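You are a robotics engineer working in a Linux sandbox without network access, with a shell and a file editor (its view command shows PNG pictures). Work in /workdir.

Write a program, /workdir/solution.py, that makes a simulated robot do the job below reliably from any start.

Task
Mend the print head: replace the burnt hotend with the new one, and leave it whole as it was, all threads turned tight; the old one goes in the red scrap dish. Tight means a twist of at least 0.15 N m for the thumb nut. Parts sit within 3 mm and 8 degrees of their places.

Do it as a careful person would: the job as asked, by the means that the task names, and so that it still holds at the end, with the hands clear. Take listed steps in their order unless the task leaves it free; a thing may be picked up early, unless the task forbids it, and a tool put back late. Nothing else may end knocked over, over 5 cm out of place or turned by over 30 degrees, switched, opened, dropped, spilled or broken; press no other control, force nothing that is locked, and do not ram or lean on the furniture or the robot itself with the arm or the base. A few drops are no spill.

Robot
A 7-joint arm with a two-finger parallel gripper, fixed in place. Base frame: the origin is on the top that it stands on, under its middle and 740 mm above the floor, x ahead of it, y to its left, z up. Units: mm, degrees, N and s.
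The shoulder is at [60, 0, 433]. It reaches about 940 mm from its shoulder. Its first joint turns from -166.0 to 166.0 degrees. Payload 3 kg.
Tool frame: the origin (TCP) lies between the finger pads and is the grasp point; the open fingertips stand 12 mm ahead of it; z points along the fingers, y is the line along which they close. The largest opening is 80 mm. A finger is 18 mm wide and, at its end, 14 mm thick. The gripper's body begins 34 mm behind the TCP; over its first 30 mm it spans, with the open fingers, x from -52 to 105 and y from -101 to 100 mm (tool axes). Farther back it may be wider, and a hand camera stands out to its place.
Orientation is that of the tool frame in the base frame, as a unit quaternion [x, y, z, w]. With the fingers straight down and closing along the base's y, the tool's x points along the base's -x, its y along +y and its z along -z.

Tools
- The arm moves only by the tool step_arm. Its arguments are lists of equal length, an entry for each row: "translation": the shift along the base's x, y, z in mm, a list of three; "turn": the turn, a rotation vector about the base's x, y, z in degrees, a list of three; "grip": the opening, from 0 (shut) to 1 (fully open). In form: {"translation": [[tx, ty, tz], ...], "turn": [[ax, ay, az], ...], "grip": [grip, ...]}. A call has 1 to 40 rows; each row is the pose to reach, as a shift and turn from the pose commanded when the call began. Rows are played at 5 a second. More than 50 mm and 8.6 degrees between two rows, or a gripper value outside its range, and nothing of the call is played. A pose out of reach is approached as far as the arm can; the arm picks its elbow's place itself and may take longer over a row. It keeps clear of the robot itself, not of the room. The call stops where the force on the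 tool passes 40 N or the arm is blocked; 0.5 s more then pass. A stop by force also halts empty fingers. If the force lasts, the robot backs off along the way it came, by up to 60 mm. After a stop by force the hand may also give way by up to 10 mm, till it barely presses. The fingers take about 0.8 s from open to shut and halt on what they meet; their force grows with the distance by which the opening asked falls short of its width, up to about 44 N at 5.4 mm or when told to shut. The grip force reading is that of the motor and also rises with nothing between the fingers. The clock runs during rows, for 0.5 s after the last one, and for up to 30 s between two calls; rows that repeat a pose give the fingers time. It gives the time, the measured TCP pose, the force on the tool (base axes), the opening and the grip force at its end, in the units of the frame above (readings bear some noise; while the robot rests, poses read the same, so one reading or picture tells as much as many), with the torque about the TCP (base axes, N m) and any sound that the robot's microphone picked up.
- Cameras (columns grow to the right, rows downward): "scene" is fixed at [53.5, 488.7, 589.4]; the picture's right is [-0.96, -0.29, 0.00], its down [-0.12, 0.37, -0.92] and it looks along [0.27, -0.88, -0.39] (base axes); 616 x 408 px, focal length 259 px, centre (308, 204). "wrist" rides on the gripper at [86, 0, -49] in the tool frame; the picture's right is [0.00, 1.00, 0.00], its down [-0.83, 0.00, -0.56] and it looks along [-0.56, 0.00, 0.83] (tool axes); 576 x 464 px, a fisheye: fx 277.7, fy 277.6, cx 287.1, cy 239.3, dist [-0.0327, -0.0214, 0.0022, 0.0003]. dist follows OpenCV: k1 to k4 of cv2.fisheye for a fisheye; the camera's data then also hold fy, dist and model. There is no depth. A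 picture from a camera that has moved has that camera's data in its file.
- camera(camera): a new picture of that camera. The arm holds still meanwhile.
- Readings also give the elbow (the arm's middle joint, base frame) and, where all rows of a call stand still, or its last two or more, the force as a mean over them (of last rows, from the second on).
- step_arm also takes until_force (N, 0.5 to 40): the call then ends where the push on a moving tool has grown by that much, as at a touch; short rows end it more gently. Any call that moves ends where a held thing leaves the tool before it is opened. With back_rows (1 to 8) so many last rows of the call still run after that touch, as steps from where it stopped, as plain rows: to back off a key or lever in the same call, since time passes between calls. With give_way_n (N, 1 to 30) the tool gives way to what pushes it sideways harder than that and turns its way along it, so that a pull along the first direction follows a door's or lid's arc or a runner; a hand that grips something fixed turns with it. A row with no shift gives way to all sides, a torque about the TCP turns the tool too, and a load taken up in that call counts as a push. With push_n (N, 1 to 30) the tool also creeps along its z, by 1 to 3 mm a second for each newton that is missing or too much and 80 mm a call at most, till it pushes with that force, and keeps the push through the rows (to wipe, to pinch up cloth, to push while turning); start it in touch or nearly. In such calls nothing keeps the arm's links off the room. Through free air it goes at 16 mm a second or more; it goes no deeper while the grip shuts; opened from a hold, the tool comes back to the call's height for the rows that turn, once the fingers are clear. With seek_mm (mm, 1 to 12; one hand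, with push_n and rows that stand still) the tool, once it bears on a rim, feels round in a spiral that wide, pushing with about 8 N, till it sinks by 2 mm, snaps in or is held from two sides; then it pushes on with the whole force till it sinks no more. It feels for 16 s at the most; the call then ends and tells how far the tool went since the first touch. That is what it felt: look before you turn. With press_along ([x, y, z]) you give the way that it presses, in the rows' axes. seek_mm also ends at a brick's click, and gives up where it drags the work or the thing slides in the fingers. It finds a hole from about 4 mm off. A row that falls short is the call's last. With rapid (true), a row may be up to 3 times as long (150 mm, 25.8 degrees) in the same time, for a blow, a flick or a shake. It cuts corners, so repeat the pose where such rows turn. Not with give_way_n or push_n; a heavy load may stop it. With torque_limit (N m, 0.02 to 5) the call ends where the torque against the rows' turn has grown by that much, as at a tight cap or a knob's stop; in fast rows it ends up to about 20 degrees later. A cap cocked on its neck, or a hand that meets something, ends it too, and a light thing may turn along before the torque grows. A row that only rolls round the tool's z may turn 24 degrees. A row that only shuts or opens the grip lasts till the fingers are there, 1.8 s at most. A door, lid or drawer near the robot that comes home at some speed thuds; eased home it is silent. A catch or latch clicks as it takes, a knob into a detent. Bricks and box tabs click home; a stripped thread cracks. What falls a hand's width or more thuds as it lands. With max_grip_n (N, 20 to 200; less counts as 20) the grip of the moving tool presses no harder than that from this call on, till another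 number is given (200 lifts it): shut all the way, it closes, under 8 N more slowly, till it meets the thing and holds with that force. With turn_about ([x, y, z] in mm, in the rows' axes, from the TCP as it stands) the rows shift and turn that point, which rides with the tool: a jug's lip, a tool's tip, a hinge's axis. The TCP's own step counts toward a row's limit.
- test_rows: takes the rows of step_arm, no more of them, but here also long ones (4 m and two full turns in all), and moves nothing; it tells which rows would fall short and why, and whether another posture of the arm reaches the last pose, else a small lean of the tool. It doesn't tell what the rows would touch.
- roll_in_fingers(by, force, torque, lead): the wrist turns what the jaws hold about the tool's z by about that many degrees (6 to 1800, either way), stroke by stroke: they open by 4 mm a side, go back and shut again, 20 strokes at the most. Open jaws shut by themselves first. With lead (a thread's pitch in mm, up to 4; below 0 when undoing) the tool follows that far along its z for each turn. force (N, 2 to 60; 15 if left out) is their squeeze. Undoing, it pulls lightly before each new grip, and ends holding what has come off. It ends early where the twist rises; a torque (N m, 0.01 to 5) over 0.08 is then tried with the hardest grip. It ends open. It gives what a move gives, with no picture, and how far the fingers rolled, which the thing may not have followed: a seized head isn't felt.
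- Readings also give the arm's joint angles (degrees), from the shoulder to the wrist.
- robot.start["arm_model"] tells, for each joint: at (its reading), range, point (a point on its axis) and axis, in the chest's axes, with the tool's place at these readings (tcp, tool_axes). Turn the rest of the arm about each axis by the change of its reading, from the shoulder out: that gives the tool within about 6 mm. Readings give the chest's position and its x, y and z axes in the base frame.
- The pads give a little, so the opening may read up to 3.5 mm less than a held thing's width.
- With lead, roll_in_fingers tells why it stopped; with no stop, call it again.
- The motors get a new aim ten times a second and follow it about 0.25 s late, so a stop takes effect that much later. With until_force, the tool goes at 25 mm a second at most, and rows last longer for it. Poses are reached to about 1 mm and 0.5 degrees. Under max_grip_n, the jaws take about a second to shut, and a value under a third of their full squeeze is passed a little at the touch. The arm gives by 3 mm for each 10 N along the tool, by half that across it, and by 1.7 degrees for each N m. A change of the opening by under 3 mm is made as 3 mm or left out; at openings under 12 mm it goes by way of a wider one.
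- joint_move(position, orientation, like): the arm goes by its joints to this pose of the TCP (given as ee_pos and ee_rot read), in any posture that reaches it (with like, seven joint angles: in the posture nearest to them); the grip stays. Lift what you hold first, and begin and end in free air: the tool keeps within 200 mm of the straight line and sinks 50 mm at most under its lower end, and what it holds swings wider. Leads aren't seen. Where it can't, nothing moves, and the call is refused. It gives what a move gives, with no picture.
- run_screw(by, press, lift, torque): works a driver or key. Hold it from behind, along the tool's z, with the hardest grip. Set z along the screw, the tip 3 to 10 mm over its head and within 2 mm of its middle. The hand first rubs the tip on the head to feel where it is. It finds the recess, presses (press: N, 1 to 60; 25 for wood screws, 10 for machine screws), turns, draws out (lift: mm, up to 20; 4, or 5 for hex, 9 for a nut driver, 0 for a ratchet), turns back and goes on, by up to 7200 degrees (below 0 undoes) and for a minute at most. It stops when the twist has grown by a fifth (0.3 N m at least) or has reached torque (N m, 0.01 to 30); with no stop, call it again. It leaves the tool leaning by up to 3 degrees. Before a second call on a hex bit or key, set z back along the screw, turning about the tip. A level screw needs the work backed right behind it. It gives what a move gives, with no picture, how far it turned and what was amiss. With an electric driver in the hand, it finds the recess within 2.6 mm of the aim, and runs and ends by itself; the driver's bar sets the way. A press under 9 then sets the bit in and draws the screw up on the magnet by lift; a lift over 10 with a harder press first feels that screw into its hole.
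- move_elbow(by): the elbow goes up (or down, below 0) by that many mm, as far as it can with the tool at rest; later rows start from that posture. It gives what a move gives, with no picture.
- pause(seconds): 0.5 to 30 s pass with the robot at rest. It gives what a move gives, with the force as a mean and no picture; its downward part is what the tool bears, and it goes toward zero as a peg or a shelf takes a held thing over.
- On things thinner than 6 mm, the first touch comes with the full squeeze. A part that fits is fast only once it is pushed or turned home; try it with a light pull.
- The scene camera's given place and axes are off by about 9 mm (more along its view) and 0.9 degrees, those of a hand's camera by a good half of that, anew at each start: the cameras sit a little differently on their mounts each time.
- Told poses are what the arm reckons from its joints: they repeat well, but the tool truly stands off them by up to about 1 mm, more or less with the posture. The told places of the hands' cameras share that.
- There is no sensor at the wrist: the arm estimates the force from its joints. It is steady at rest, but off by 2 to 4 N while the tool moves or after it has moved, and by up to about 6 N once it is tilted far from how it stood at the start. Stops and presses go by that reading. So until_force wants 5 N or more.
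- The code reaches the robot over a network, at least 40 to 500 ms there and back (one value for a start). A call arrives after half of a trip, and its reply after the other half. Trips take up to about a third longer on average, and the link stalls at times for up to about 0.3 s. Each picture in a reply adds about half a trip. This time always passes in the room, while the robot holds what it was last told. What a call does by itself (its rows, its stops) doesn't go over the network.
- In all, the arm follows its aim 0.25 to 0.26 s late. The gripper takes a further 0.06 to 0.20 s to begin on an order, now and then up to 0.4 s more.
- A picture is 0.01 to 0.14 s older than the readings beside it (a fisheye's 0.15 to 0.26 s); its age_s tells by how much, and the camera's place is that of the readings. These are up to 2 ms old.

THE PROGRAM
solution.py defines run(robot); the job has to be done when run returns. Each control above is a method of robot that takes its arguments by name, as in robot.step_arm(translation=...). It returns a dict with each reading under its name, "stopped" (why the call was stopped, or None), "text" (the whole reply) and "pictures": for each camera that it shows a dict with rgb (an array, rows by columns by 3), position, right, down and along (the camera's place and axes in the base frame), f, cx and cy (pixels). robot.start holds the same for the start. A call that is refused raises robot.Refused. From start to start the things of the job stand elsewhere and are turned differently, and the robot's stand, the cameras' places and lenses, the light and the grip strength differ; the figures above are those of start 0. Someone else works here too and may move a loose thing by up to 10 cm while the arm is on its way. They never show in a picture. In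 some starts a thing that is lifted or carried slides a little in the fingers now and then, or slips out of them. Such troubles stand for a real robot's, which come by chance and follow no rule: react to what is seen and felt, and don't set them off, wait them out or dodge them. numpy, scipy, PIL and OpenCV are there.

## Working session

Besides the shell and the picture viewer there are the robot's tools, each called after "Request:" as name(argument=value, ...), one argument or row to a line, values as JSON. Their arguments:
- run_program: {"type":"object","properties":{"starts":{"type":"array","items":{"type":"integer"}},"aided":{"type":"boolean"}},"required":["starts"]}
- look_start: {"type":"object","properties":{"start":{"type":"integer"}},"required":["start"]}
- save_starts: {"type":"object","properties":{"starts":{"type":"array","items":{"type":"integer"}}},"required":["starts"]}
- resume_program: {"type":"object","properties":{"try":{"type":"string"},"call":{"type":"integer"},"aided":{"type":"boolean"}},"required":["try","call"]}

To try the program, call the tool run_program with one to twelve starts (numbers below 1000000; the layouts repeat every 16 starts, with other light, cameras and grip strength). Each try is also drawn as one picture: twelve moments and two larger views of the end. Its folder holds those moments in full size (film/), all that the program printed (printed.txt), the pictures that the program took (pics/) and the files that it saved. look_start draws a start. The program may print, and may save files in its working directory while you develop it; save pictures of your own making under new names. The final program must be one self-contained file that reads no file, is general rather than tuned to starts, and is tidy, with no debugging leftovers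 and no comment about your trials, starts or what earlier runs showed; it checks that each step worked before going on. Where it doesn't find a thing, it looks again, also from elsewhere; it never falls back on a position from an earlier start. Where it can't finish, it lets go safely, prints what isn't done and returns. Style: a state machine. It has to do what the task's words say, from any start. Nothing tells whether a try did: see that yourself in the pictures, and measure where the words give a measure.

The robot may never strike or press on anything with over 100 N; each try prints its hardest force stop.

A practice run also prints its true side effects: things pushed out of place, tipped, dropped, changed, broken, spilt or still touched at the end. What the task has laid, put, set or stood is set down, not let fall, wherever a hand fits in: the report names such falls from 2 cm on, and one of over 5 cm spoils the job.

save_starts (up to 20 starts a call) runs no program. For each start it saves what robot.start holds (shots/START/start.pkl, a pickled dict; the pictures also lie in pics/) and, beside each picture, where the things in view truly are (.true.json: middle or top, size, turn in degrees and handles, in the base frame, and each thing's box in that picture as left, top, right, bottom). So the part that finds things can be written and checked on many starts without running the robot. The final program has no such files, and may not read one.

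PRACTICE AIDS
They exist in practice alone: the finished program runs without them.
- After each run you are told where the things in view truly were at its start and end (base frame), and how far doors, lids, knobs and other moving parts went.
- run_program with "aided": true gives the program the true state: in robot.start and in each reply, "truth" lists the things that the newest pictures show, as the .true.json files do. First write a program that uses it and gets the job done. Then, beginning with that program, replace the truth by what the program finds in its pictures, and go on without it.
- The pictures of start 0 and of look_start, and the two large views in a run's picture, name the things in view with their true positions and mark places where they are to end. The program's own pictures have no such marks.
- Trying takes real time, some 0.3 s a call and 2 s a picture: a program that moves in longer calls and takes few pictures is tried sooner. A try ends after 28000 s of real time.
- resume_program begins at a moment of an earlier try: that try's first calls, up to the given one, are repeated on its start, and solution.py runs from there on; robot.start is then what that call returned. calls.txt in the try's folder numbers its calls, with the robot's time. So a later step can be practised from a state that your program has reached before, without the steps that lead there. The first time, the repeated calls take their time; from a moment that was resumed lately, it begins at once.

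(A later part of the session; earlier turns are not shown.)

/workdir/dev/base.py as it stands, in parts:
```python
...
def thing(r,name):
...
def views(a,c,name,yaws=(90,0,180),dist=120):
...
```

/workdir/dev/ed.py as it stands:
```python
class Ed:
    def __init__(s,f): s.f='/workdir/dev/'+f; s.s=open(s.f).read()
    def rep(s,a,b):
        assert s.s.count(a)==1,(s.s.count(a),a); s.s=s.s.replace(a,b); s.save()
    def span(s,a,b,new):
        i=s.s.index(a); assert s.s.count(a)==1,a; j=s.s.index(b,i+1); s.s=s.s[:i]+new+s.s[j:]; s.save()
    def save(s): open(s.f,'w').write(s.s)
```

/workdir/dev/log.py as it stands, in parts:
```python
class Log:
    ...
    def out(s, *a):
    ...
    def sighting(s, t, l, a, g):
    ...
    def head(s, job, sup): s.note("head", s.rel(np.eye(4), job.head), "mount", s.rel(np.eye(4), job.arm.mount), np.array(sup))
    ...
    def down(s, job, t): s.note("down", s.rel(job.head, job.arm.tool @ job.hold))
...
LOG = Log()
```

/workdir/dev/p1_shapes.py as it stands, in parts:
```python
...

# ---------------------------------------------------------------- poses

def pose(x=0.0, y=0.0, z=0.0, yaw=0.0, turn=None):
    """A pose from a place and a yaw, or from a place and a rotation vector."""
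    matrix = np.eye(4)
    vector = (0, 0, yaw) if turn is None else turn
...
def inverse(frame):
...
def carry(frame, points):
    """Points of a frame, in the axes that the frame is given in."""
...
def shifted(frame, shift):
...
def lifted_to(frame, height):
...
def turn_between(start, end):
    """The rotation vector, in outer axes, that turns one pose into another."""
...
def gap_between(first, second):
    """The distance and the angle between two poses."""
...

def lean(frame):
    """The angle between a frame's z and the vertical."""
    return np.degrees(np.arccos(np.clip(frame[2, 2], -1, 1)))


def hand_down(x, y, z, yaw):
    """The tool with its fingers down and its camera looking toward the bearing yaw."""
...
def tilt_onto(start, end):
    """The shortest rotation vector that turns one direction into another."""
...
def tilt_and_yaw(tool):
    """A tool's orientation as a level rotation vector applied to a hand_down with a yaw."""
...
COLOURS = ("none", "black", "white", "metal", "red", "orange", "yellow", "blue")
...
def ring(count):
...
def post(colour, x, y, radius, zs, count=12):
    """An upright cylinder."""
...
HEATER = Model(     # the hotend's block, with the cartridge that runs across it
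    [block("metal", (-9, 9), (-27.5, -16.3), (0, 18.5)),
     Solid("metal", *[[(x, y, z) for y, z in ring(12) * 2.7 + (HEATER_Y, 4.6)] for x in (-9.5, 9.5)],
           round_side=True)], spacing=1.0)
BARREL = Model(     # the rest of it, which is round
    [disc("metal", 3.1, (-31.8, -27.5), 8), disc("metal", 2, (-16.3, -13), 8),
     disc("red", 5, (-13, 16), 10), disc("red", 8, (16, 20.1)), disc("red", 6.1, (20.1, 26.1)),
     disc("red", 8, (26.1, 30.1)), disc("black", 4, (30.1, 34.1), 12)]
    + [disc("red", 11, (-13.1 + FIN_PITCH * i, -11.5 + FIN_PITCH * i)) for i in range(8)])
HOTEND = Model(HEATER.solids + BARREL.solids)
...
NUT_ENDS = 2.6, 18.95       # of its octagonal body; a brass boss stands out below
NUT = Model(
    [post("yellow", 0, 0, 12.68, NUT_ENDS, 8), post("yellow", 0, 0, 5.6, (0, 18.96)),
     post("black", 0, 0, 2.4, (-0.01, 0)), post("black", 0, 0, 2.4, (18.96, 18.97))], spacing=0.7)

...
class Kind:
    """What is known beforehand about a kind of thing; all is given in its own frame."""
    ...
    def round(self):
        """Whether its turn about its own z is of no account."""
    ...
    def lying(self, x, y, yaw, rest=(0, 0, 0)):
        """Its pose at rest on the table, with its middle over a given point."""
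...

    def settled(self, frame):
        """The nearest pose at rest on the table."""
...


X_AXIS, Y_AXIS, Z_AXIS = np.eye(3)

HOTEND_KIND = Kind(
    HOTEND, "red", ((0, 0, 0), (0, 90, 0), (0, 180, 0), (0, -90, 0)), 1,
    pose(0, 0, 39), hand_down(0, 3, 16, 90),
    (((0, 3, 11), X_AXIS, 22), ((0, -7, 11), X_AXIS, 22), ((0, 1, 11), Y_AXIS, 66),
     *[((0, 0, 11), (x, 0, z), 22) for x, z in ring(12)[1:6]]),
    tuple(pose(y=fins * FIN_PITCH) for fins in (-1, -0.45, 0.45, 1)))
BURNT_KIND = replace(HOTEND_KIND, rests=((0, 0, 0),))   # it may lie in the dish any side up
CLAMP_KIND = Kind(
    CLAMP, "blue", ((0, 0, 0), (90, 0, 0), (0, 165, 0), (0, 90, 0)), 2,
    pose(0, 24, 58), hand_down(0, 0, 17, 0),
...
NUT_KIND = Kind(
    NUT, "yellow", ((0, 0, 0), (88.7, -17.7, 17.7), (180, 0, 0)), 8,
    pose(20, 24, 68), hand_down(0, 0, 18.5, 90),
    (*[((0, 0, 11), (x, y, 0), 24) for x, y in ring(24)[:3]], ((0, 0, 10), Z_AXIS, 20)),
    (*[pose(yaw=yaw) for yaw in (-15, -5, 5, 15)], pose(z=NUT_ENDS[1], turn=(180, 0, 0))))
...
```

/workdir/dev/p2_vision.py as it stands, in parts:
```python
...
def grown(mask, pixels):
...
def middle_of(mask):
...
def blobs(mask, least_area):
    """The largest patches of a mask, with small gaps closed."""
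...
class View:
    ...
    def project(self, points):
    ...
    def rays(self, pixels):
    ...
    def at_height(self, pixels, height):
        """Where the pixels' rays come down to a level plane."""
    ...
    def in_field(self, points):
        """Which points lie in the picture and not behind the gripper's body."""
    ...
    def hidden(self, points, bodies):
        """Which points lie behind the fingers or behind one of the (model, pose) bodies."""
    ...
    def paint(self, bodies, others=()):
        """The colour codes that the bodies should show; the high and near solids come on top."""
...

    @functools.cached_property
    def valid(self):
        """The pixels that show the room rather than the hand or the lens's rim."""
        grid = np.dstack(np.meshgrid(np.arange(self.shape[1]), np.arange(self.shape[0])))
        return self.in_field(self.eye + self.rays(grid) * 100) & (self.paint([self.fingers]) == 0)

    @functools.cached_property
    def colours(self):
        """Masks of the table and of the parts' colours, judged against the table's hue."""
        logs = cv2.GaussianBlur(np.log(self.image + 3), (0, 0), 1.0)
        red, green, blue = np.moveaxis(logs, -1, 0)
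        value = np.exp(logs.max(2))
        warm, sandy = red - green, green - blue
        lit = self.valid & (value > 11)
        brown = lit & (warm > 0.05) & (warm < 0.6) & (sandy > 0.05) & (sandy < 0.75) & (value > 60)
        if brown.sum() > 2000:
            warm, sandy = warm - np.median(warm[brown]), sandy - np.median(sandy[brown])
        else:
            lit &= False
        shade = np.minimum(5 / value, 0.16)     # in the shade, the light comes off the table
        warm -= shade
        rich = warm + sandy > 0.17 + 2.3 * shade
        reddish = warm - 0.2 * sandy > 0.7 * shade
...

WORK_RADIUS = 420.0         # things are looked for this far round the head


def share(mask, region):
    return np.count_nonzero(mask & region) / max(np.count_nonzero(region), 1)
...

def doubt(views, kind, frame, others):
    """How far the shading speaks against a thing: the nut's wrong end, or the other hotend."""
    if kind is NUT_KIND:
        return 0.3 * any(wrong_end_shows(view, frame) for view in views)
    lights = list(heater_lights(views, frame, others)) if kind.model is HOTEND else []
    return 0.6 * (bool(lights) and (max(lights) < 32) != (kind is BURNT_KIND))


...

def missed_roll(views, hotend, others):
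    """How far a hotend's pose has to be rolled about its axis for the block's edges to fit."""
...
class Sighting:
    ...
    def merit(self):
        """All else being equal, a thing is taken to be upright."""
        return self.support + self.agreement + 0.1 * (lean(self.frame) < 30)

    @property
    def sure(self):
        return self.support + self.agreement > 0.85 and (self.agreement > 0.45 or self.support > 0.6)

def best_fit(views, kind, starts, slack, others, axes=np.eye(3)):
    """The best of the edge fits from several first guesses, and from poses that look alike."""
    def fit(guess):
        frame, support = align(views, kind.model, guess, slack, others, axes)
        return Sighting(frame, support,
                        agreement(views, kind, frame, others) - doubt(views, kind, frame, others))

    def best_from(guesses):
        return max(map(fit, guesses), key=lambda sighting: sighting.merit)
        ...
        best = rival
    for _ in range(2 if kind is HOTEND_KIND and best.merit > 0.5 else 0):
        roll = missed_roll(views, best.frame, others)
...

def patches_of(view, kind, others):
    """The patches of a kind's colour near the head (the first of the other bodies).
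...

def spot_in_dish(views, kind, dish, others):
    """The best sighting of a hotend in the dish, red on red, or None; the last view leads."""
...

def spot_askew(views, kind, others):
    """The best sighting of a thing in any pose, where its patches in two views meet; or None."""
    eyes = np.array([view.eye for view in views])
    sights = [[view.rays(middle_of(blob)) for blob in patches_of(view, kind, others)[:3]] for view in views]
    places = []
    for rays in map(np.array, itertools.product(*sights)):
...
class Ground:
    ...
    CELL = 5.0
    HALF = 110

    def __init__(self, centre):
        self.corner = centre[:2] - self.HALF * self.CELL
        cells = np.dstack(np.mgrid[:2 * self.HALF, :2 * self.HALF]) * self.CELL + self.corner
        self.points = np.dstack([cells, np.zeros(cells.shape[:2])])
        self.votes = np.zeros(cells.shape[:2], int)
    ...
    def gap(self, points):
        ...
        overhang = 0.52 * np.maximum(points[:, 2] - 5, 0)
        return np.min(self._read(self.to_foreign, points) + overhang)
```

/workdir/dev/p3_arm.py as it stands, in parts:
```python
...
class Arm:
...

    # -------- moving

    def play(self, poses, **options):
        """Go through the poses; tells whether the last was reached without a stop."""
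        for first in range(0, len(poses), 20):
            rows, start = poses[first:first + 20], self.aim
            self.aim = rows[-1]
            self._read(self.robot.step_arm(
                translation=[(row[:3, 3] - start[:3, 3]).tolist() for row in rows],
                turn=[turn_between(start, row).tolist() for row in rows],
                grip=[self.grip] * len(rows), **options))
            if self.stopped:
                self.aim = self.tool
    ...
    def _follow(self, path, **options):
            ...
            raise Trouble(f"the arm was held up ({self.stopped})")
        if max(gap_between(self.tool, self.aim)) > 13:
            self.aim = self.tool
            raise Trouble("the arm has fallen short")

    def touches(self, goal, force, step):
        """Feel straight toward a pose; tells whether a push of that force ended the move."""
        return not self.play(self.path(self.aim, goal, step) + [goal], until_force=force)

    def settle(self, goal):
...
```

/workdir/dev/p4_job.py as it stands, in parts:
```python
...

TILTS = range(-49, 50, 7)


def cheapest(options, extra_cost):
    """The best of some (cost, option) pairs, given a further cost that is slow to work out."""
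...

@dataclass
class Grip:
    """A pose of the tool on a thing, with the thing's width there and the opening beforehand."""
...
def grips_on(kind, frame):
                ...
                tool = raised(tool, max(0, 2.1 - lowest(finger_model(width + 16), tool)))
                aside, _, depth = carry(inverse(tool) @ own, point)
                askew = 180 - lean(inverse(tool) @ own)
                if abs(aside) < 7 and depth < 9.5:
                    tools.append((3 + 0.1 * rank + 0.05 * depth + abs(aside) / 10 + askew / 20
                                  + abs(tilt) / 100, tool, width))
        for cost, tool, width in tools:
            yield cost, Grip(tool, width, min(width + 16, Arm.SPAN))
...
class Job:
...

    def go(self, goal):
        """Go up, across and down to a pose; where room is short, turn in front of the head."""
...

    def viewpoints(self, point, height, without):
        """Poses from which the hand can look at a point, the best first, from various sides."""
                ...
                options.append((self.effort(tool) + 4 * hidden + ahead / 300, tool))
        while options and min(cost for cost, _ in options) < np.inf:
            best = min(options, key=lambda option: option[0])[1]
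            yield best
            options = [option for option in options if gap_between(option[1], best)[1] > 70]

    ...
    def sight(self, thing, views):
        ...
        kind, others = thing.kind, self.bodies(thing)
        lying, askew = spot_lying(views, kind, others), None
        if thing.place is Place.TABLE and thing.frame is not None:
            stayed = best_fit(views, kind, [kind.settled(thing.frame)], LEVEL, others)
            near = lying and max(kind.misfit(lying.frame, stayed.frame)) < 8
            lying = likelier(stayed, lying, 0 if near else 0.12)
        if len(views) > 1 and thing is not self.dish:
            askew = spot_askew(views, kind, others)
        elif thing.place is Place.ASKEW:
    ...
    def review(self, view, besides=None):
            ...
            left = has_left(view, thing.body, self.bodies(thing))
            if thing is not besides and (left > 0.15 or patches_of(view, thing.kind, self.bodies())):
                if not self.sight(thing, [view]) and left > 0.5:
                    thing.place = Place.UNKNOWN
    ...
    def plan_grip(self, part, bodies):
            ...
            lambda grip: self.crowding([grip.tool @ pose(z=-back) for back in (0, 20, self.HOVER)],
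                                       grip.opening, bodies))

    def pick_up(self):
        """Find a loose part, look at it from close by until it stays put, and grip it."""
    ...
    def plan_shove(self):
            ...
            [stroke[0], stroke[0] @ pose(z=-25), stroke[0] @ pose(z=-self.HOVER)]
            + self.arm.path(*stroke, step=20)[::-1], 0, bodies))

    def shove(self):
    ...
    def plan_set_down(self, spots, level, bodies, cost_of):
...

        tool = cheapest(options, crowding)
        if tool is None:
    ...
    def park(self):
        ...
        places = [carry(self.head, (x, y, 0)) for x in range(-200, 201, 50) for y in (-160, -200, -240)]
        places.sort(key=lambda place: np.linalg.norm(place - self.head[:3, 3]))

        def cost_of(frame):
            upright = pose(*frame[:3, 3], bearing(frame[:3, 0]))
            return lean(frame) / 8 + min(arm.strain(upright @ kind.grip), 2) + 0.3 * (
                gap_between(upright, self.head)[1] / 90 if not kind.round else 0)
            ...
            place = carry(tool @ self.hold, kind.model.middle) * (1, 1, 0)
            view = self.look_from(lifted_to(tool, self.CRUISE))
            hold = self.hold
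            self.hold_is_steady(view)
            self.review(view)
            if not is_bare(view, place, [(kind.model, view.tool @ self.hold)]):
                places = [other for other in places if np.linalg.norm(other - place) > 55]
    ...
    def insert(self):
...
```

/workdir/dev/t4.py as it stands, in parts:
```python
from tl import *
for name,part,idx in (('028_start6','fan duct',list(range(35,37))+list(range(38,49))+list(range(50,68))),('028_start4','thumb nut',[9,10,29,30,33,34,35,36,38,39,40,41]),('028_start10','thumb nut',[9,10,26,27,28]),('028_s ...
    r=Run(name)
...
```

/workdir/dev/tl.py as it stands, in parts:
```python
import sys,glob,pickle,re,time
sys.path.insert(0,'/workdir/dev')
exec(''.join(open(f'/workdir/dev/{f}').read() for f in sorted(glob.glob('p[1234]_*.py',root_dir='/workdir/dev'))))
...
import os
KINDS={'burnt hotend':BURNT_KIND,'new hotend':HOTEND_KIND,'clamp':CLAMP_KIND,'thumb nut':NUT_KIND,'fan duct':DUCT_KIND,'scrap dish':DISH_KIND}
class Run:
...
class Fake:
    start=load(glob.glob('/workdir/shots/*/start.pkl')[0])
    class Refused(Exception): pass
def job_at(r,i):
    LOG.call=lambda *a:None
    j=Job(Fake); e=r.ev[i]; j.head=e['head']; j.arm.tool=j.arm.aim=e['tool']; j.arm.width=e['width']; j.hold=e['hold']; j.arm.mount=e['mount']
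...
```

View /workdir/view/a.png

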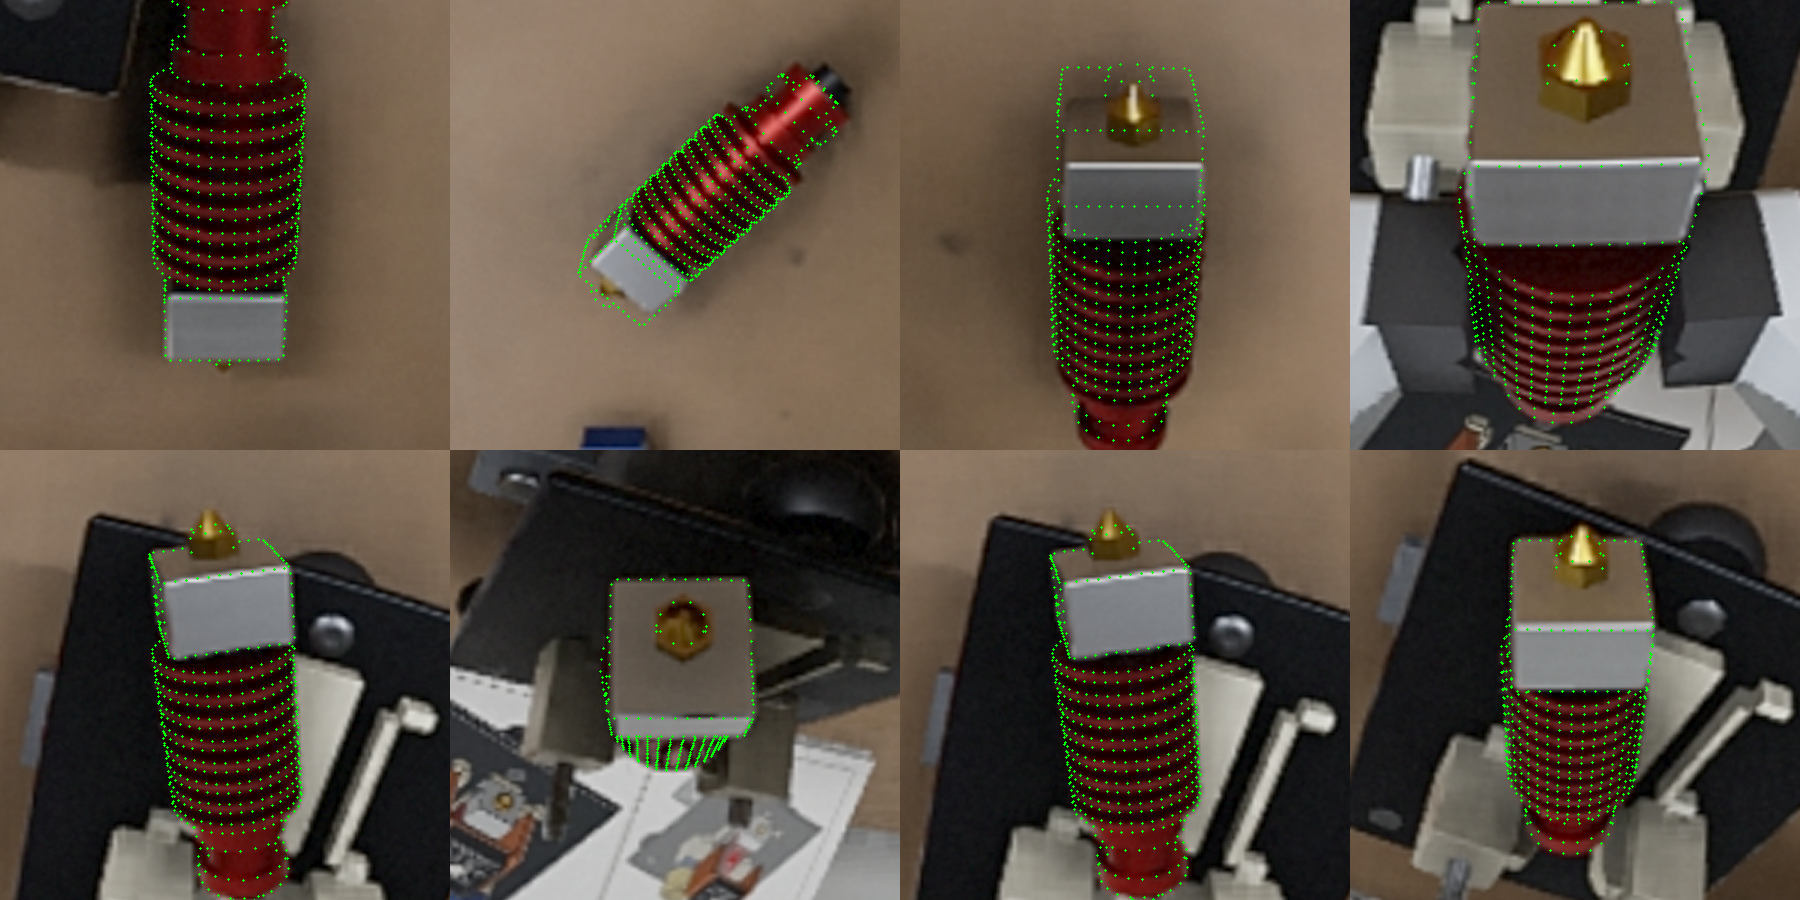

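```bash
cd /workdir/dev; cat > /tmp/e.py <<'E'
import sys; sys.path.insert(0,'/workdir/dev')
from ed import Ed
e=Ed('p1_shapes.py')
e.rep('''def lean(frame):
    """The angle between a frame's z and the vertical."""
    return np.degrees(np.arccos(np.clip(frame[2, 2], -1, 1)))
''','''def angle_between(first, second):
    return np.degrees(np.arccos(np.clip(np.dot(first, second), -1, 1)))


def lean(frame):
    """The angle between a frame's z and the vertical."""
    return angle_between(frame[:3, 2], Z_AXIS)
''')
e.rep('''X_AXIS, Y_AXIS, Z_AXIS = np.eye(3)

HOTEND_KIND''','''HOTEND_KIND''')
e.rep('''# ---------------------------------------------------------------- poses
''','''# ---------------------------------------------------------------- poses

X_AXIS, Y_AXIS, Z_AXIS = np.eye(3)

''')
e.span('    def settled(self, frame):','HOTEND_KIND = Kind(','''    @functools.cached_property
    def ups(self):
        """The directions in it that point up when it lies still."""
        return np.array([carry(pose(yaw=360 * i / self.symmetry), pose(turn=rest)[2, :3])
                         for i in range(self.symmetry) for rest in self.rests])

    def up_at_rest(self, frame):
        return self.ups[np.argmax(self.ups @ frame[2, :3])]

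    def settled(self, frame):
        """The nearest pose at rest on the table."""
        tilt = tilt_onto(frame[:3, :3] @ self.up_at_rest(frame), Z_AXIS)
        rest = turn_between(np.eye(4), pose(turn=tilt) @ frame)
        return self.lying(*carry(frame, self.model.middle)[:2], 0, rest)

    def awkwardness(self, frame):
        """For setting it down in a pose: the lean that it will end with, and half its toppling."""
        up = self.up_at_rest(frame)
        return angle_between(up, Z_AXIS) + angle_between(up, frame[2, :3]) / 2


''')
e.rep('((0, 0, 0), (90, 0, 0), (0, 165, 0), (0, 90, 0)), 2,','((0, 0, 0), (90, 0, 0), (0, 165, 0)), 2,')
e.rep('''    [post("yellow", 0, 0, 12.68, NUT_ENDS, 8), post("yellow", 0, 0, 5.6, (0, 18.96)),
''','''    [post("yellow", 0, 0, 12.68, NUT_ENDS, 8), post("metal", 0, 0, 5.6, (0, NUT_ENDS[0])),
     post("yellow", 0, 0, 5.6, (18.95, 18.96)),
''')

e=Ed('p2_vision.py')
e.rep('''def doubt(views, kind, frame, others):
    """How far the shading speaks against a thing: the nut's wrong end, or the other hotend."""
    if kind is NUT_KIND:
        return 0.3 * any(wrong_end_shows(view, frame) for view in views)
    lights = list(heater_lights(views, frame, others)) if kind.model is HOTEND else []
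    return 0.6 * (bool(lights) and (max(lights) < 32) != (kind is BURNT_KIND))
''','''def mottle(view, hotend, others):
    """How unevenly the top or bottom of a hotend's block shows. Only its sides bear a mark."""
    eye = carry(inverse(hotend), view.eye) - HEATER.middle
    grid = np.array(list(itertools.product(np.arange(-7.5, 8), np.arange(-3.5, 4), [np.sign(eye[2]) * 9.3])))
    points = carry(hotend, grid + HEATER.middle)
    shown = view.in_field(points) & ~view.hidden(points, [(BARREL, hotend), *others])
    if abs(eye[2]) < 0.5 * np.linalg.norm(eye) or shown.mean() < 0.7:
        return 0.0
    light = view.sample(view.project(points[shown])[None])[0, :, 1] + 10
    even = grid[shown] @ np.linalg.lstsq(grid[shown], light, rcond=None)[0]
    return np.std(light - even) / light.mean()


def doubt(views, kind, frame, others):
    """How far the shading speaks against a thing: it lies the wrong way, or is the other hotend."""
    if kind is NUT_KIND:
        return 0.3 * any(wrong_end_shows(view, frame) for view in views)
    lights = list(heater_lights(views, frame, others)) if kind.model is HOTEND else []
    if lights and (max(lights) < 32) != (kind is BURNT_KIND):
        return 0.6
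    if kind is HOTEND_KIND:
        return np.interp(max(mottle(view, frame, others) for view in views), (0.05, 0.11), (0, 0.3))
    return 0.0
''')
E
python /tmp/e.py; cat > /tmp/a.py <<'E'
exec(open('/workdir/dev/tl.py').read())
for name in ('030_start6','030_start10','028_start15','030_start13'):
  r=Run(name); out=[]
  for i,e in enumerate(r.ev[:-1]):
    if e['part']=='new hotend' and e['state'] in('insert','pick_up','verify') :
        v=r.view(i); n=r.ev[i+1]
        f=v.tool@e['hold'] if e['hold'] is not None else n['things']['new hotend'][0] if n['hold'] is None else e['things']['new hotend'][0]
        out.append('%d:%.3f'%(i,mottle(v,f,r.bodies(i,'new hotend'))))
  print(name,*out)
E
python /tmp/a.py; grep -n "def wrong_end_shows" -A16 p2_vision.py
```

```text
030_start6 32:0.013 33:0.007 36:0.017 37:0.030 38:0.020 40:0.008 41:0.006 42:0.010 45:0.006 48:0.000 49:0.000 55:0.064 56:0.000 57:0.010 58:0.010 60:0.074 61:0.194 62:0.221 66:0.000 67:0.047 69:0.015 70:0.008 71:0.013 73:0.009 74:0.006 75:0.013 76:0.007 77:0.018
030_start10 39:0.032 40:0.024 41:0.019 44:0.189 45:0.000 46:0.021 48:0.044 49:0.014 50:0.028 51:0.011 52:0.011
028_start15 17:0.026 18:0.051 19:0.000 23:0.190 24:0.213 26:0.204 27:0.353 28:0.309 29:0.172 30:0.130
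030_start13 35:0.013 36:0.024 38:0.114 39:0.469 40:0.020 43:0.009 44:0.000 45:0.008 46:0.010
353:def wrong_end_shows(view, nut):
354-    """Whether a view tells that the nut lies the other way round.
355-
356-    Only its top has a hollow, and the far wall of that shows as a dark arc.
357-    """
358-    eye = carry(inverse(nut), view.eye)
359-    top_shows = bool(eye[2] > NUT.middle[2])
360-    end = np.array([0, 0, NUT_ENDS[top_shows]])
361-    if abs(eye[2] - end[2]) < 0.62 * np.linalg.norm(eye - end) or np.linalg.norm(eye) > 260:
362-        return False
363-    spokes = end + np.pad(ring(24), ((0, 0), (0, 1)))[:, None] * np.arange(6, 11.1, 0.25)[:, None]
364-    light = view.sample(view.project(carry(nut, spokes)))[..., :2].sum(2) + 10
365-    banks = np.minimum(np.maximum.accumulate(light, 1), np.maximum.accumulate(light[:, ::-1], 1)[:, ::-1])
366-    return (np.percentile((1 - light / banks).max(1), 80) > 0.055) != top_shows
367-
368-
369-def heater_lights(views, hotend, others):
```

```bash
cd /workdir/dev; cat > /tmp/a.py <<'E'
exec(open('/workdir/dev/tl.py').read())
ims=[]
for name in ('030_start6','030_start10','030_start4','030_start13','028_start4','028_start10','028_start16'):
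  r=Run(name); last=None
  for i,e in enumerate(r.ev[:-1]):
    if e['part']=='thumb nut' and e['state'] in('pick_up',) and e['hold'] is None:
        v=r.view(i); n=r.ev[i+1]
        f=n['things']['thumb nut'][0] if n['hold'] is None else e['things']['thumb nut'][0]
        if lean(f)<30: continue
        eye = carry(inverse(f), v.eye); top=bool(eye[2]>NUT.middle[2]); end=np.array([0,0,NUT_ENDS[top]])
        spokes = end + np.pad(ring(24), ((0, 0), (0, 1)))[:, None] * np.arange(6, 11.1, 0.25)[:, None]
        light = v.sample(v.project(carry(f, spokes)))[..., :2].sum(2) + 10
        banks = np.minimum(np.maximum.accumulate(light, 1), np.maximum.accumulate(light[:, ::-1], 1)[:, ::-1])
        im=crop(v,carry(f,NUT.middle),half=45,s=2).copy()
        cv2.putText(im,'%s L%d a%.3f'%('T' if top else 'B',np.median(light),np.percentile((1 - light / banks).max(1), 80)),(3,14),0,.5,(0,255,0),1)
        cv2.putText(im,'%s %d c%.2f l%d'%(name[-2:],i,abs(eye[2]-end[2])/np.linalg.norm(eye-end),lean(f)),(3,174),0,.5,(0,255,255),1); ims.append(im)
print(len(ims)); save('a',grid(ims[:60],10))
E
python /tmp/a.py
```

```text
18
```

View /workdir/view/a.png

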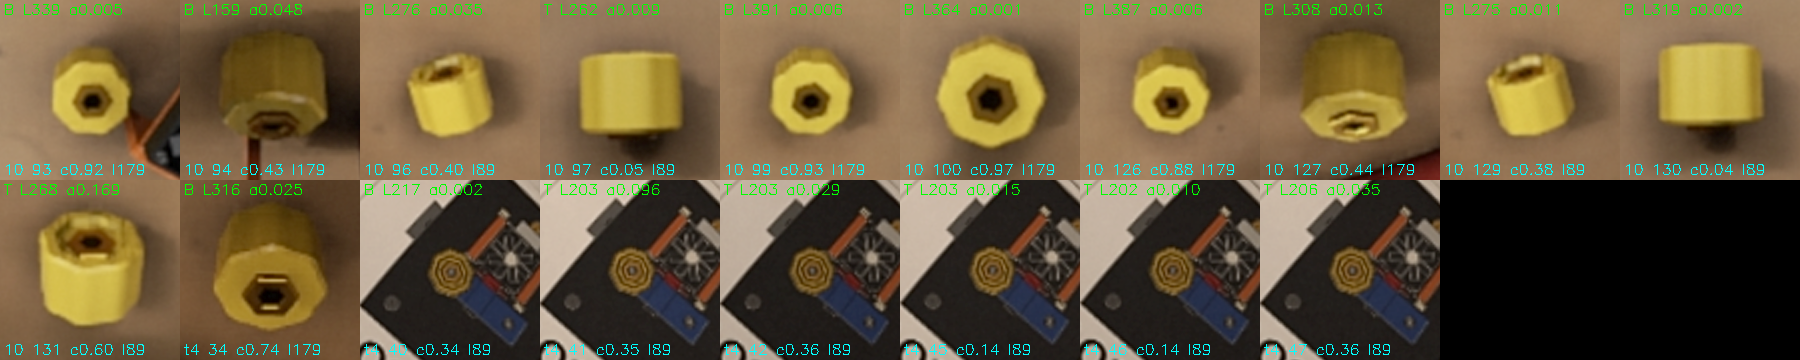

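```bash
cd /workdir/dev; cat > /tmp/e.py <<'E'
import sys; sys.path.insert(0,'/workdir/dev')
from ed import Ed
e=Ed('p2_vision.py')
e.rep('''    return (np.percentile((1 - light / banks).max(1), 80) > 0.055) != top_shows
''','''    arc = np.percentile((1 - light / banks).max(1), 80) > 0.055
    return np.median(light) > 180 and arc != top_shows
''')
e.rep('''def missed_roll(views''','''def quarter_turns(view, hotend):
    """The other rolls of a hotend in which its block would show much the same in a view."""
    pixel = view.project(carry(hotend, HEATER.middle))
    for frame in (rolled(hotend, roll) for roll in (90, 180, 270)):
        middle = carry(frame, HEATER.middle)
        yield shifted(frame, view.at_height(pixel, middle[2]) - middle)


def missed_roll(views''')
e.span('''    def best_from(guesses):''','''    for _ in range(2 if kind is HOTEND_KIND and best''','''    best = max(map(fit, starts), key=lambda sighting: sighting.merit)
    for _ in range(3):
        guesses = [best.frame @ change for change in kind.lookalikes if slack != FIRM or kind.round]
        if kind is HOTEND_KIND:
            guesses += quarter_turns(views[-1], best.frame)
        rivals = [rival for rival in map(fit, guesses) if rival.merit > best.merit + (
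            0.01 if gap_between(rival.frame, best.frame)[1] < 45 else 0.1)]
        if not rivals:
            break
        best = max(rivals, key=lambda sighting: sighting.merit)
''')
e.span('def patches_of(view, kind, others):','def spot_in_dish','''def patches_of(view, kind, others, ground):
    """The patches of a kind's colour on the ground.

    Left out are those that a known body accounts for, and drawings, with no table round them.
    """
    painted = view.paint(others)
    taken = grown(painted == COLOURS.index(kind.colour), 4)
    setting = view.colours["table"] | (painted > 0)
    return [blob for blob in blobs(view.colours[kind.colour] & ~taken, 40)
            if ground.is_open(view.eye, view.at_height(middle_of(blob), 20))
            and share(setting, grown(blob, 12) & ~grown(blob, 4) & view.valid) > 0.3]


def spot_lying(views, kind, others, ground):
    """The best sighting of a thing at rest on the table, or None; the last view leads."""
    view, guesses = views[-1], collections.defaultdict(list)
    for blob, rest in itertools.product(patches_of(view, kind, others, ground), kind.rests):
        height = carry(kind.lying(0, 0, 0, rest), kind.model.middle)[2]
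        place = view.at_height(middle_of(blob), height)
        scale = view.lens["f"] * kind.model.radius / np.linalg.norm(place - view.eye)
        if not 0.15 < np.count_nonzero(blob) / scale ** 2 < 4:
            continue
        for yaw in range(0, 360 if rest[0] % 180 or rest[1] else 360 // kind.symmetry, 15):
            frame = kind.lying(*place[:2], yaw, rest)
            own = view.paint([(kind.model, frame)], others) == COLOURS.index(kind.colour)
            if (own & view.valid).any():
                frame = shifted(frame, place - view.at_height(middle_of(own & view.valid), height))
            guesses[rest].append((agreement([view], kind, frame, others), frame))
    leaders = [guess for group in guesses.values() for guess in sorted(group, key=lambda guess: -guess[0])[:3]]
    least = max([0.25] + [0.7 * score for score, _ in leaders])
    starts = [climb(views, kind, frame, (3, 3, 0, 0, 0, 6), others) for score, frame in leaders if score > least]
    return best_fit(views, kind, starts, LEVEL, others) if starts else None


''')
e.rep('def spot_askew(views, kind, others):','def spot_askew(views, kind, others, ground):')
e.rep('''    sights = [[view.rays(middle_of(blob)) for blob in patches_of(view, kind, others)[:3]] for view in views]
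''','''    sights = [[view.rays(middle_of(blob)) for blob in patches_of(view, kind, others, ground)[:3]]
              for view in views]
''')
e.rep('''WORK_RADIUS = 420.0         # things are looked for this far round the head


''','')
e.rep('''    HALF = 110

    def __init__(self, centre):
''','''    HALF = 110
    RADIUS = 420.0          # things are looked for this far round its centre

    def __init__(self, centre):
        self.centre = centre
''')
e.rep('''        return np.min(self._read(self.to_foreign, points) + overhang)
''','''        return np.min(self._read(self.to_foreign, points) + overhang)

    def is_open(self, eye, place):
        """Whether a place lies within the map and is not seen through an unknown thing."""
        return (np.linalg.norm(place - self.centre) < self.RADIUS
                and self.gap(np.linspace(eye, place, 30)) > -20)
''')

e=Ed('p3_arm.py')
e.rep('''    # -------- moving

    def play(self, poses, **options):
        """Go through the poses; tells whether the last was reached without a stop."""
        for first in range(0, len(poses), 20):
            rows, start = poses[first:first + 20], self.aim
            self.aim = rows[-1]
            self._read(self.robot.step_arm(
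                translation=[(row[:3, 3] - start[:3, 3]).tolist() for row in rows],
                turn=[turn_between(start, row).tolist() for row in rows],
                grip=[self.grip] * len(rows), **options))
''','''    def _rows(self, poses):
        return {"translation": [(row - self.aim)[:3, 3].tolist() for row in poses],
                "turn": [turn_between(self.aim, row).tolist() for row in poses],
                "grip": [self.grip] * len(poses)}

    def reaches(self, poses):
        """Whether the arm can travel to the first of some poses, and on through the others."""
        rows = self._rows(self.path(self.aim, poses[0], unwind=True)[2::3] + poses)
        return "short by" not in self.robot.test_rows(**rows)["text"]

    # -------- moving

    def play(self, poses, **options):
        """Go through the poses; tells whether the last was reached without a stop."""
        for first in range(0, len(poses), 20):
            batch = poses[first:first + 20]
            rows, self.aim = self._rows(batch), batch[-1]
            self._read(self.robot.step_arm(**rows, **options))
''')
e.rep('''        if max(gap_between(self.tool, self.aim)) > 13:
            self.aim = self.tool
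            raise Trouble("the arm has fallen short")

    def touches(self, goal, force, step):
        """Feel straight toward a pose; tells whether a push of that force ended the move."""
        return not self.play(self.path(self.aim, goal, step) + [goal], until_force=force)
''','''        self._check_arrival()

    def _check_arrival(self):
        if max(gap_between(self.tool, self.aim)) > 13:
            self.aim = self.tool
            raise Trouble("the arm has fallen short")

    def touches(self, goal, force, step):
        """Feel straight toward a pose; tells whether a push of that force ended the move."""
        arrived = self.play(self.path(self.aim, goal, step) + [goal], until_force=force)
        self._check_arrival()
        return not arrived
''')

e=Ed('p4_job.py')
e.span('def cheapest(options, extra_cost):','@dataclass\nclass Grip','''def cheapest(options, extra_cost, feasible):
    """The best feasible one of some (cost, option) pairs, given a further cost that is slow to work out."""
    best, least = None, np.inf
    for cost, option in sorted(options, key=lambda pair: pair[0]):
        if cost >= least:
            break
        cost += extra_cost(option)
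        if cost < least and feasible(option):
            best, least = option, cost
    return best


''')
e.rep('''TILTS = range(-49, 50, 7)
''','''TILTS = range(-49, 50, 7)
EASY_TILTS = [(tilt, hand_down(0, 0, 0, 0) @ pose(turn=(0, tilt, 0))) for tilt in (-21, 0, 21, 42)]
''')
e.rep('''                aside, _, depth = carry(inverse(tool) @ own, point)
                askew = 180 - lean(inverse(tool) @ own)
                if abs(aside) < 7 and depth < 9.5:
                    tools.append((3 + 0.1 * rank + 0.05 * depth + abs(aside) / 10 + askew / 20
                                  + abs(tilt) / 100, tool, width))
''','''                hold = inverse(tool) @ own
                aside, _, depth = carry(hold, point)
                if abs(aside) < 7 and depth < 9.5:
                    ahead_of_it = min(kind.awkwardness(hand @ hold) + abs(angle) / 2 for angle, hand in EASY_TILTS)
                    tools.append((3 + 0.1 * rank + 0.05 * depth + abs(aside) / 10 + ahead_of_it / 15
                                  + abs(tilt) / 100, tool, width))
''')
e.rep('''    def go(self, goal):''','''    def within_reach(self, *tools):
        """Whether the arm can come down to the first pose, and go on to the others."""
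        hover = tools[0] @ pose(z=-self.HOVER)
        return self.arm.reaches([lifted_to(hover, self.CRUISE), hover, *tools])

    def go(self, goal):''')
e.rep('''        while options and min(cost for cost, _ in options) < np.inf:
            best = min(options, key=lambda option: option[0])[1]
            yield best
''','''        while (best := cheapest(options, lambda tool: 0, self.within_reach)) is not None:
            yield best
''')
e.rep('''        lying, askew = spot_lying(views, kind, others), None
        if thing.place is Place.TABLE and thing.frame is not None:
            stayed = best_fit(views, kind, [kind.settled(thing.frame)], LEVEL, others)
''','''        lying, askew = spot_lying(views, kind, others, self.ground), None
        if thing.place is Place.TABLE and thing.frame is not None:
            starts = [kind.settled(thing.frame)]
            if lying:
                shift = carry(lying.frame, kind.model.middle) - carry(starts[0], kind.model.middle)
                starts.append(shifted(starts[0], shift * (1, 1, 0)))
            stayed = best_fit(views, kind, starts, LEVEL, others)
''')
e.rep('askew = spot_askew(views, kind, others)','askew = spot_askew(views, kind, others, self.ground)')
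e.rep('''            if thing is not besides and (left > 0.15 or patches_of(view, thing.kind, self.bodies())):
''','''            strays = patches_of(view, thing.kind, self.bodies(), self.ground)
            if thing is not besides and (left > 0.15 or strays):
''')
e.rep('''                                       grip.opening, bodies))

    def pick_up''','''                                       grip.opening, bodies),
            lambda grip: self.within_reach(grip.tool))

    def pick_up''')
e.rep('''            + self.arm.path(*stroke, step=20)[::-1], 0, bodies))
''','''            + self.arm.path(*stroke, step=20)[::-1], 0, bodies), lambda stroke: self.within_reach(*stroke))
''')
e.rep('tool = cheapest(options, crowding)','tool = cheapest(options, crowding, self.within_reach)')
e.rep('''            return lean(frame) / 8 + min(''','''            return kind.awkwardness(frame) / 5 + min(''')
e.rep('''        places.sort(key=lambda place: np.linalg.norm(place - self.head[:3, 3]))
''','''        places = [place for place in places if 390 < np.linalg.norm((place - arm.shoulder)[:2]) < 700]
        places.sort(key=lambda place: np.linalg.norm(place - self.head[:3, 3]))
''')
e.rep('''            view = self.look_from(lifted_to(tool, self.CRUISE))
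            hold = self.hold
            self.hold_is_steady(view)
            self.review(view)
''','''            view, hold = self.look_down_at(tool), self.hold
            self.hold_is_steady(view)
            self.review(view)
''')
e.rep('''            view = self.look_from(lifted_to(tool, self.CRUISE))
            hold = self.hold
            self.hold_is_steady(view)
            if not''','''            view, hold = self.look_down_at(tool), self.hold
            self.hold_is_steady(view)
            if not''')
e.rep('''    def viewpoints(self''','''    def look_down_at(self, tool):
        """Look from above a pose, with the fingers straight down."""
        return self.look_from(hand_down(*tool[:2, 3], self.CRUISE, tilt_and_yaw(tool)[1]))

    def viewpoints(self''')
E
python /tmp/e.py; python - <<'E'
s=open('/workdir/dev/tl.py').read()
s=s.replace("    class Refused(Exception): pass\n","    class Refused(Exception): pass\n    def test_rows(**k): return {'text':''}\n")
open('/workdir/dev/tl.py','w').write(s)
E
cat > /tmp/a.py <<'E'
exec(open('/workdir/dev/tl.py').read())
def roll(f): return round(np.degrees(np.arctan2(-f[2,0],f[2,2])))
for name,idx in (('030_start6',(36,37,38,48,49,55,56,57,58,60,61,62,66,67,69,70,71)),('028_start15',(17,18,23,24,26,27,28)),('030_start13',(35,36,38,39,40))):
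  r=Run(name)
  for i in idx:
    j=job_at(r,i); v=r.view(i); t=time.time(); e=r.ev[i]
    if j.hold is not None: s=fit_near([v],HOTEND_KIND,v.tool@j.hold,j.bodies(j.new),SLID); print(name,i,'held',rel(v.tool@inverse(HOTEND_KIND.grip),s.frame).round(1),round(s.support,2),round(s.agreement,2),round(time.time()-t,1))
    else:
        got=[]; LOG.sighting=lambda t,l,a,g: got.append(g)
        ok=j.sight(j.new,[v]); s=got[0]; print(name,i,ok,carry(inverse(j.head)@s.frame,HOTEND.middle).round(1),'roll',roll(s.frame),round(s.support,2),round(s.agreement,2),round(time.time()-t,1))
E
python /tmp/a.py
```

```text
030_start6 36 True [ 101.  -159.7   10.8] roll 0 0.71 0.75 3.8
030_start6 37 True [ 100.2 -159.8   10.8] roll 0 0.64 0.75 3.4
030_start6 38 held [ 0.9  0.3 -0.4 -0.  -4.3  0. ] 0.63 0.67 2.2
030_start6 48 True [-174.8  -48.6   10.9] roll 90 0.58 0.82 3.9
030_start6 49 True [-174.9  -49.5   11. ] roll 90 0.53 0.86 4.1
030_start6 55 True [-110.3 -217.1   10.5] roll -180 0.67 0.74 5.7
030_start6 56 True [-109.5 -217.8   10.7] roll -98 0.58 0.85 4.6
030_start6 57 True [-109.9 -217.7   10.8] roll 8 0.54 0.81 5.2
030_start6 58 True [-109.8 -217.7   10.7] roll 8 0.56 0.81 5.3
030_start6 60 True [ -59.  -242.4   10.9] roll -90 0.58 0.68 4.2Traceback (most recent call last):
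  File "/tmp/a.py", line 10, in <module>
    ok=j.sight(j.new,[v]); s=got[0]; print(name,i,ok,carry(inverse(j.head)@s.frame,HOTEND.middle).round(1),'roll',roll(s.frame),round(s.support,2),round(s.agreement,2),round(time.time()-t,1))
                                                                           ^^^^^^^
AttributeError: 'NoneType' object has no attribute 'frame'
```

```bash
cd /workdir/dev; cat > /tmp/e.py <<'E'
import sys; sys.path.insert(0,'/workdir/dev')
from ed import Ed
e=Ed('p2_vision.py')
e.rep('''        """All else being equal, a thing is taken to be upright."""
        return self.support + self.agreement + 0.1 * (lean(self.frame) < 30)
''','''        return self.support + self.agreement
''')
e.rep('return self.support + self.agreement > 0.85 and','return self.merit > 0.85 and')
e.rep('''    """The best of the edge fits from several first guesses, and from poses that look alike."""
''','''    """The best of the edge fits from several first guesses, and from poses that look alike.

    All else being equal, a thing is taken to be upright.
    """
''')
e.rep('best = max(map(fit, starts), key=lambda sighting: sighting.merit)','best = max(map(fit, starts), key=lambda sighting: sighting.merit + 0.1 * (lean(sighting.frame) < 30))')
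e.span('def mottle(view','def doubt(','''def wrong_face_shows(view, hotend, others):
    """How far a view tells against a hotend's roll, from 0 to 1.

    The sides of its block bear the ends of the cartridge; its top and bottom are plain.
    """
    faces = [hotend @ pose(*HEATER.middle, turn=(0, roll, 0)) @ pose(z=9.3) for roll in (0, 90, 180, 270)]
    eyes = np.array([carry(inverse(face), view.eye) for face in faces])
    nearest = np.argmax(eyes[:, 2])
    grid = np.array(list(itertools.product(np.arange(-7.5, 8), np.arange(-3.5, 4), [1])))
    points = carry(faces[nearest], grid * (1, 1, 0))
    shown = view.in_field(points) & ~view.hidden(points, [(BARREL, hotend), *others])
    if eyes[nearest, 2] < 0.5 * np.linalg.norm(eyes[nearest]) or shown.mean() < 0.7:
        return 0.0
    light = view.sample(view.project(points[shown])[None])[0, :, 1] + 10
    even = grid[shown] @ np.linalg.lstsq(grid[shown], light, rcond=None)[0]
    mottle = np.std(light - even) / light.mean()
    return np.interp(mottle, (0.02, 0.05), (0.5, 0)) if nearest % 2 else np.interp(mottle, (0.05, 0.11), (0, 1))


''')
e.rep('''        return np.interp(max(mottle(view, frame, others) for view in views), (0.05, 0.11), (0, 0.3))
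''','''        return 0.3 * max(wrong_face_shows(view, frame, others) for view in views)
''')
E
python /tmp/e.py; sed -i 's/got.append(g)/got.append(g or l)/' /tmp/a.py; python /tmp/a.py
```

```text
030_start6 36 True [ 101.  -159.7   10.8] roll 0 0.71 0.75 3.5
030_start6 37 True [ 100.2 -159.8   10.8] roll 0 0.64 0.75 3.9
030_start6 38 held [ 0.9  0.3 -0.4 -0.  -4.3  0. ] 0.63 0.67 2.4
030_start6 48 True [-174.8  -48.6   10.9] roll 90 0.58 0.82 3.2
030_start6 49 True [-174.9  -49.5   11. ] roll 90 0.53 0.86 3.9
030_start6 55 True [-110.3 -217.2   10.8] roll -180 0.67 0.72 4.0
030_start6 56 True [-109.5 -217.8   10.6] roll -94 0.58 0.72 4.2
030_start6 57 True [-109.8 -217.6   10.4] roll -176 0.54 0.81 5.3
030_start6 58 True [-109.8 -217.6   10.6] roll -176 0.56 0.8 4.8
030_start6 60 True [ -59.  -242.4   10.9] roll -90 0.58 0.68 3.9
030_start6 61 False [ -59.1 -244.3   10.7] roll 0 0.57 0.27 4.3
030_start6 62 held [ 10.8  -1.1   8.2  -0.2 -77.8   0.2] 0.6 0.65 3.1
030_start6 66 True [ -50.5 -241.    10.9] roll -82 0.51 0.68 4.8
030_start6 67 True [ -50.7 -241.7   10.2] roll -84 0.47 0.63 3.9
030_start6 69 True [ -96.1 -238.8   10.9] roll 0 0.59 0.76 3.9
030_start6 70 True [ -96.1 -238.3   10.9] roll 0 0.65 0.79 3.7
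030_start6 71 held [-0.2  0.4 -0.7 -0.1  0.2 -0.1] 0.6 0.68 1.6
028_start15 17 True [-157.6   78.6   10.8] roll 0 0.74 0.86 4.0
028_start15 18 True [-237.    84.9   10.7] roll 0 0.74 0.9 3.6
028_start15 23 True [-101.2   15.2   10.4] roll 82 0.69 0.8 4.6
028_start15 24 True [-101.8   14.8   10.6] roll 82 0.73 0.91 4.7
028_start15 26 True [ -40.2 -199.9   10.5] roll 82 0.81 0.88 4.8
028_start15 27 True [ -40.3 -200.    10.9] roll 86 0.7 0.81 4.3
028_start15 28 held [-11.1  -0.2  10.1   0.3  80.2   0.4] 0.67 0.61 2.2
030_start13 35 True [-63.   82.8  10.8] roll 0 0.67 0.86 5.0
030_start13 36 True [-63.2  82.7  10.6] roll 0 0.77 0.91 3.8
030_start13 38 True [-199.8 -158.5   10.8] roll -2 0.77 0.27 4.8
030_start13 39 True [-200.9 -158.5   11.1] roll 0 0.77 0.78 3.2
030_start13 40 held [-0.1  0.4  0.2 -0.   0.2  0.3] 0.72 0.65 1.4
```

```bash
cd /workdir/dev; cat > /tmp/a.py <<'E'
exec(open('/workdir/dev/tl.py').read())
def face(view,hotend,others):
    faces = [hotend @ pose(*HEATER.middle, turn=(0, roll, 0)) @ pose(z=9.3) for roll in (0, 90, 180, 270)]
    eyes = np.array([carry(inverse(face), view.eye) for face in faces]); nearest = np.argmax(eyes[:, 2])
    grid = np.array(list(itertools.product(np.arange(-7.5, 8), np.arange(-3.5, 4), [1])))
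    points = carry(faces[nearest], grid * (1, 1, 0))
    shown = view.in_field(points) & ~view.hidden(points, [(BARREL, hotend), *others])
    if eyes[nearest, 2] < 0.5 * np.linalg.norm(eyes[nearest]) or shown.mean() < 0.7: return None
    light = view.sample(view.project(points[shown])[None])[0, :, 1]
    return np.median(light)
R={'new hotend':[], 'burnt hotend':[]}
for d in sorted(glob.glob('/workdir/runs/02[78]_*')+glob.glob('/workdir/runs/030_*')):
    try: r=Run(os.path.basename(d))
    except Exception as x: continue
    for i,e in enumerate(r.ev[:-1]):
        for n in R:
            f,p,_=r.ev[i+1]['things'][n]
            if e['part']==n and e['hold'] is not None and e['state']=='discard': f=e['tool']@e['hold']
            elif not(e['part']==n and e['state']=='pick_up' and r.ev[i+1]['hold'] is None or n=='burnt hotend' and e['state']=='locate' and e['part']==n and e['things'][n][0] is not None and e['things'][n][0][2,3]<12 and r.ev[i-1]['state']=='discard'): continue
            v=r.view(i); o=r.bodies(i,n); a=face(v,f,o); b=list(heater_lights([v],f,o))
            R[n].append((a if a is not None else -1,b[0] if b else -1,e['state'][:3]))
for n in R:
    print(n,len(R[n])); print(' '.join('%d/%d%s'%(a,b,s[0]) for a,b,s in sorted(R[n])))
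E
python /tmp/a.py
```

```text
new hotend 65
-1/-1p -1/-1p -1/89p 55/68p 72/71p 75/71p 81/59p 82/68p 86/87p 91/95p 91/90p 95/95p 97/92p 97/93p 98/95p 101/45p 104/65p 107/96p 108/107p 109/109p 113/112p 117/116p 117/115p 117/53p 117/114p 119/117p 121/120p 121/117p 122/118p 123/117p 126/125p 126/124p 126/120p 126/126p 127/127p 127/126p 129/125p 130/88p 130/128p 130/127p 131/84p 135/44p 137/84p 137/140p 139/41p 140/102p 141/118p 141/101p 142/112p 143/50p 143/93p 143/114p 144/122p 145/113p 146/110p 146/70p 167/156p 172/63p 177/78p 177/75p 180/173p 184/183p 195/192p 202/202p 277/44p
burnt hotend 70
-1/-1d -1/-1d -1/-1p -1/0d -1/0d -1/1d -1/14d -1/15d 2/2d 2/1d 4/2d 4/4d 5/3d 5/2d 9/4p 9/6d 10/4p 11/8d 11/6d 11/10l 11/5p 12/5p 12/7l 12/7d 12/6d 12/3p 12/2p 12/9d 12/5d 12/4l 13/8d 13/10d 13/12d 14/10d 14/6d 14/6l 14/15d 14/7d 14/1l 15/9d 16/9d 17/16p 17/12d 17/13d 17/14l 18/3l 18/7p 18/13d 18/18p 18/15p 19/18p 19/10p 20/10d 20/11d 20/13d 21/15d 21/12d 21/12d 21/8d 22/9d 22/8d 22/8d 23/9d 23/17l 24/10d 25/10d 25/26l 25/11d 26/11d 27/3p
```

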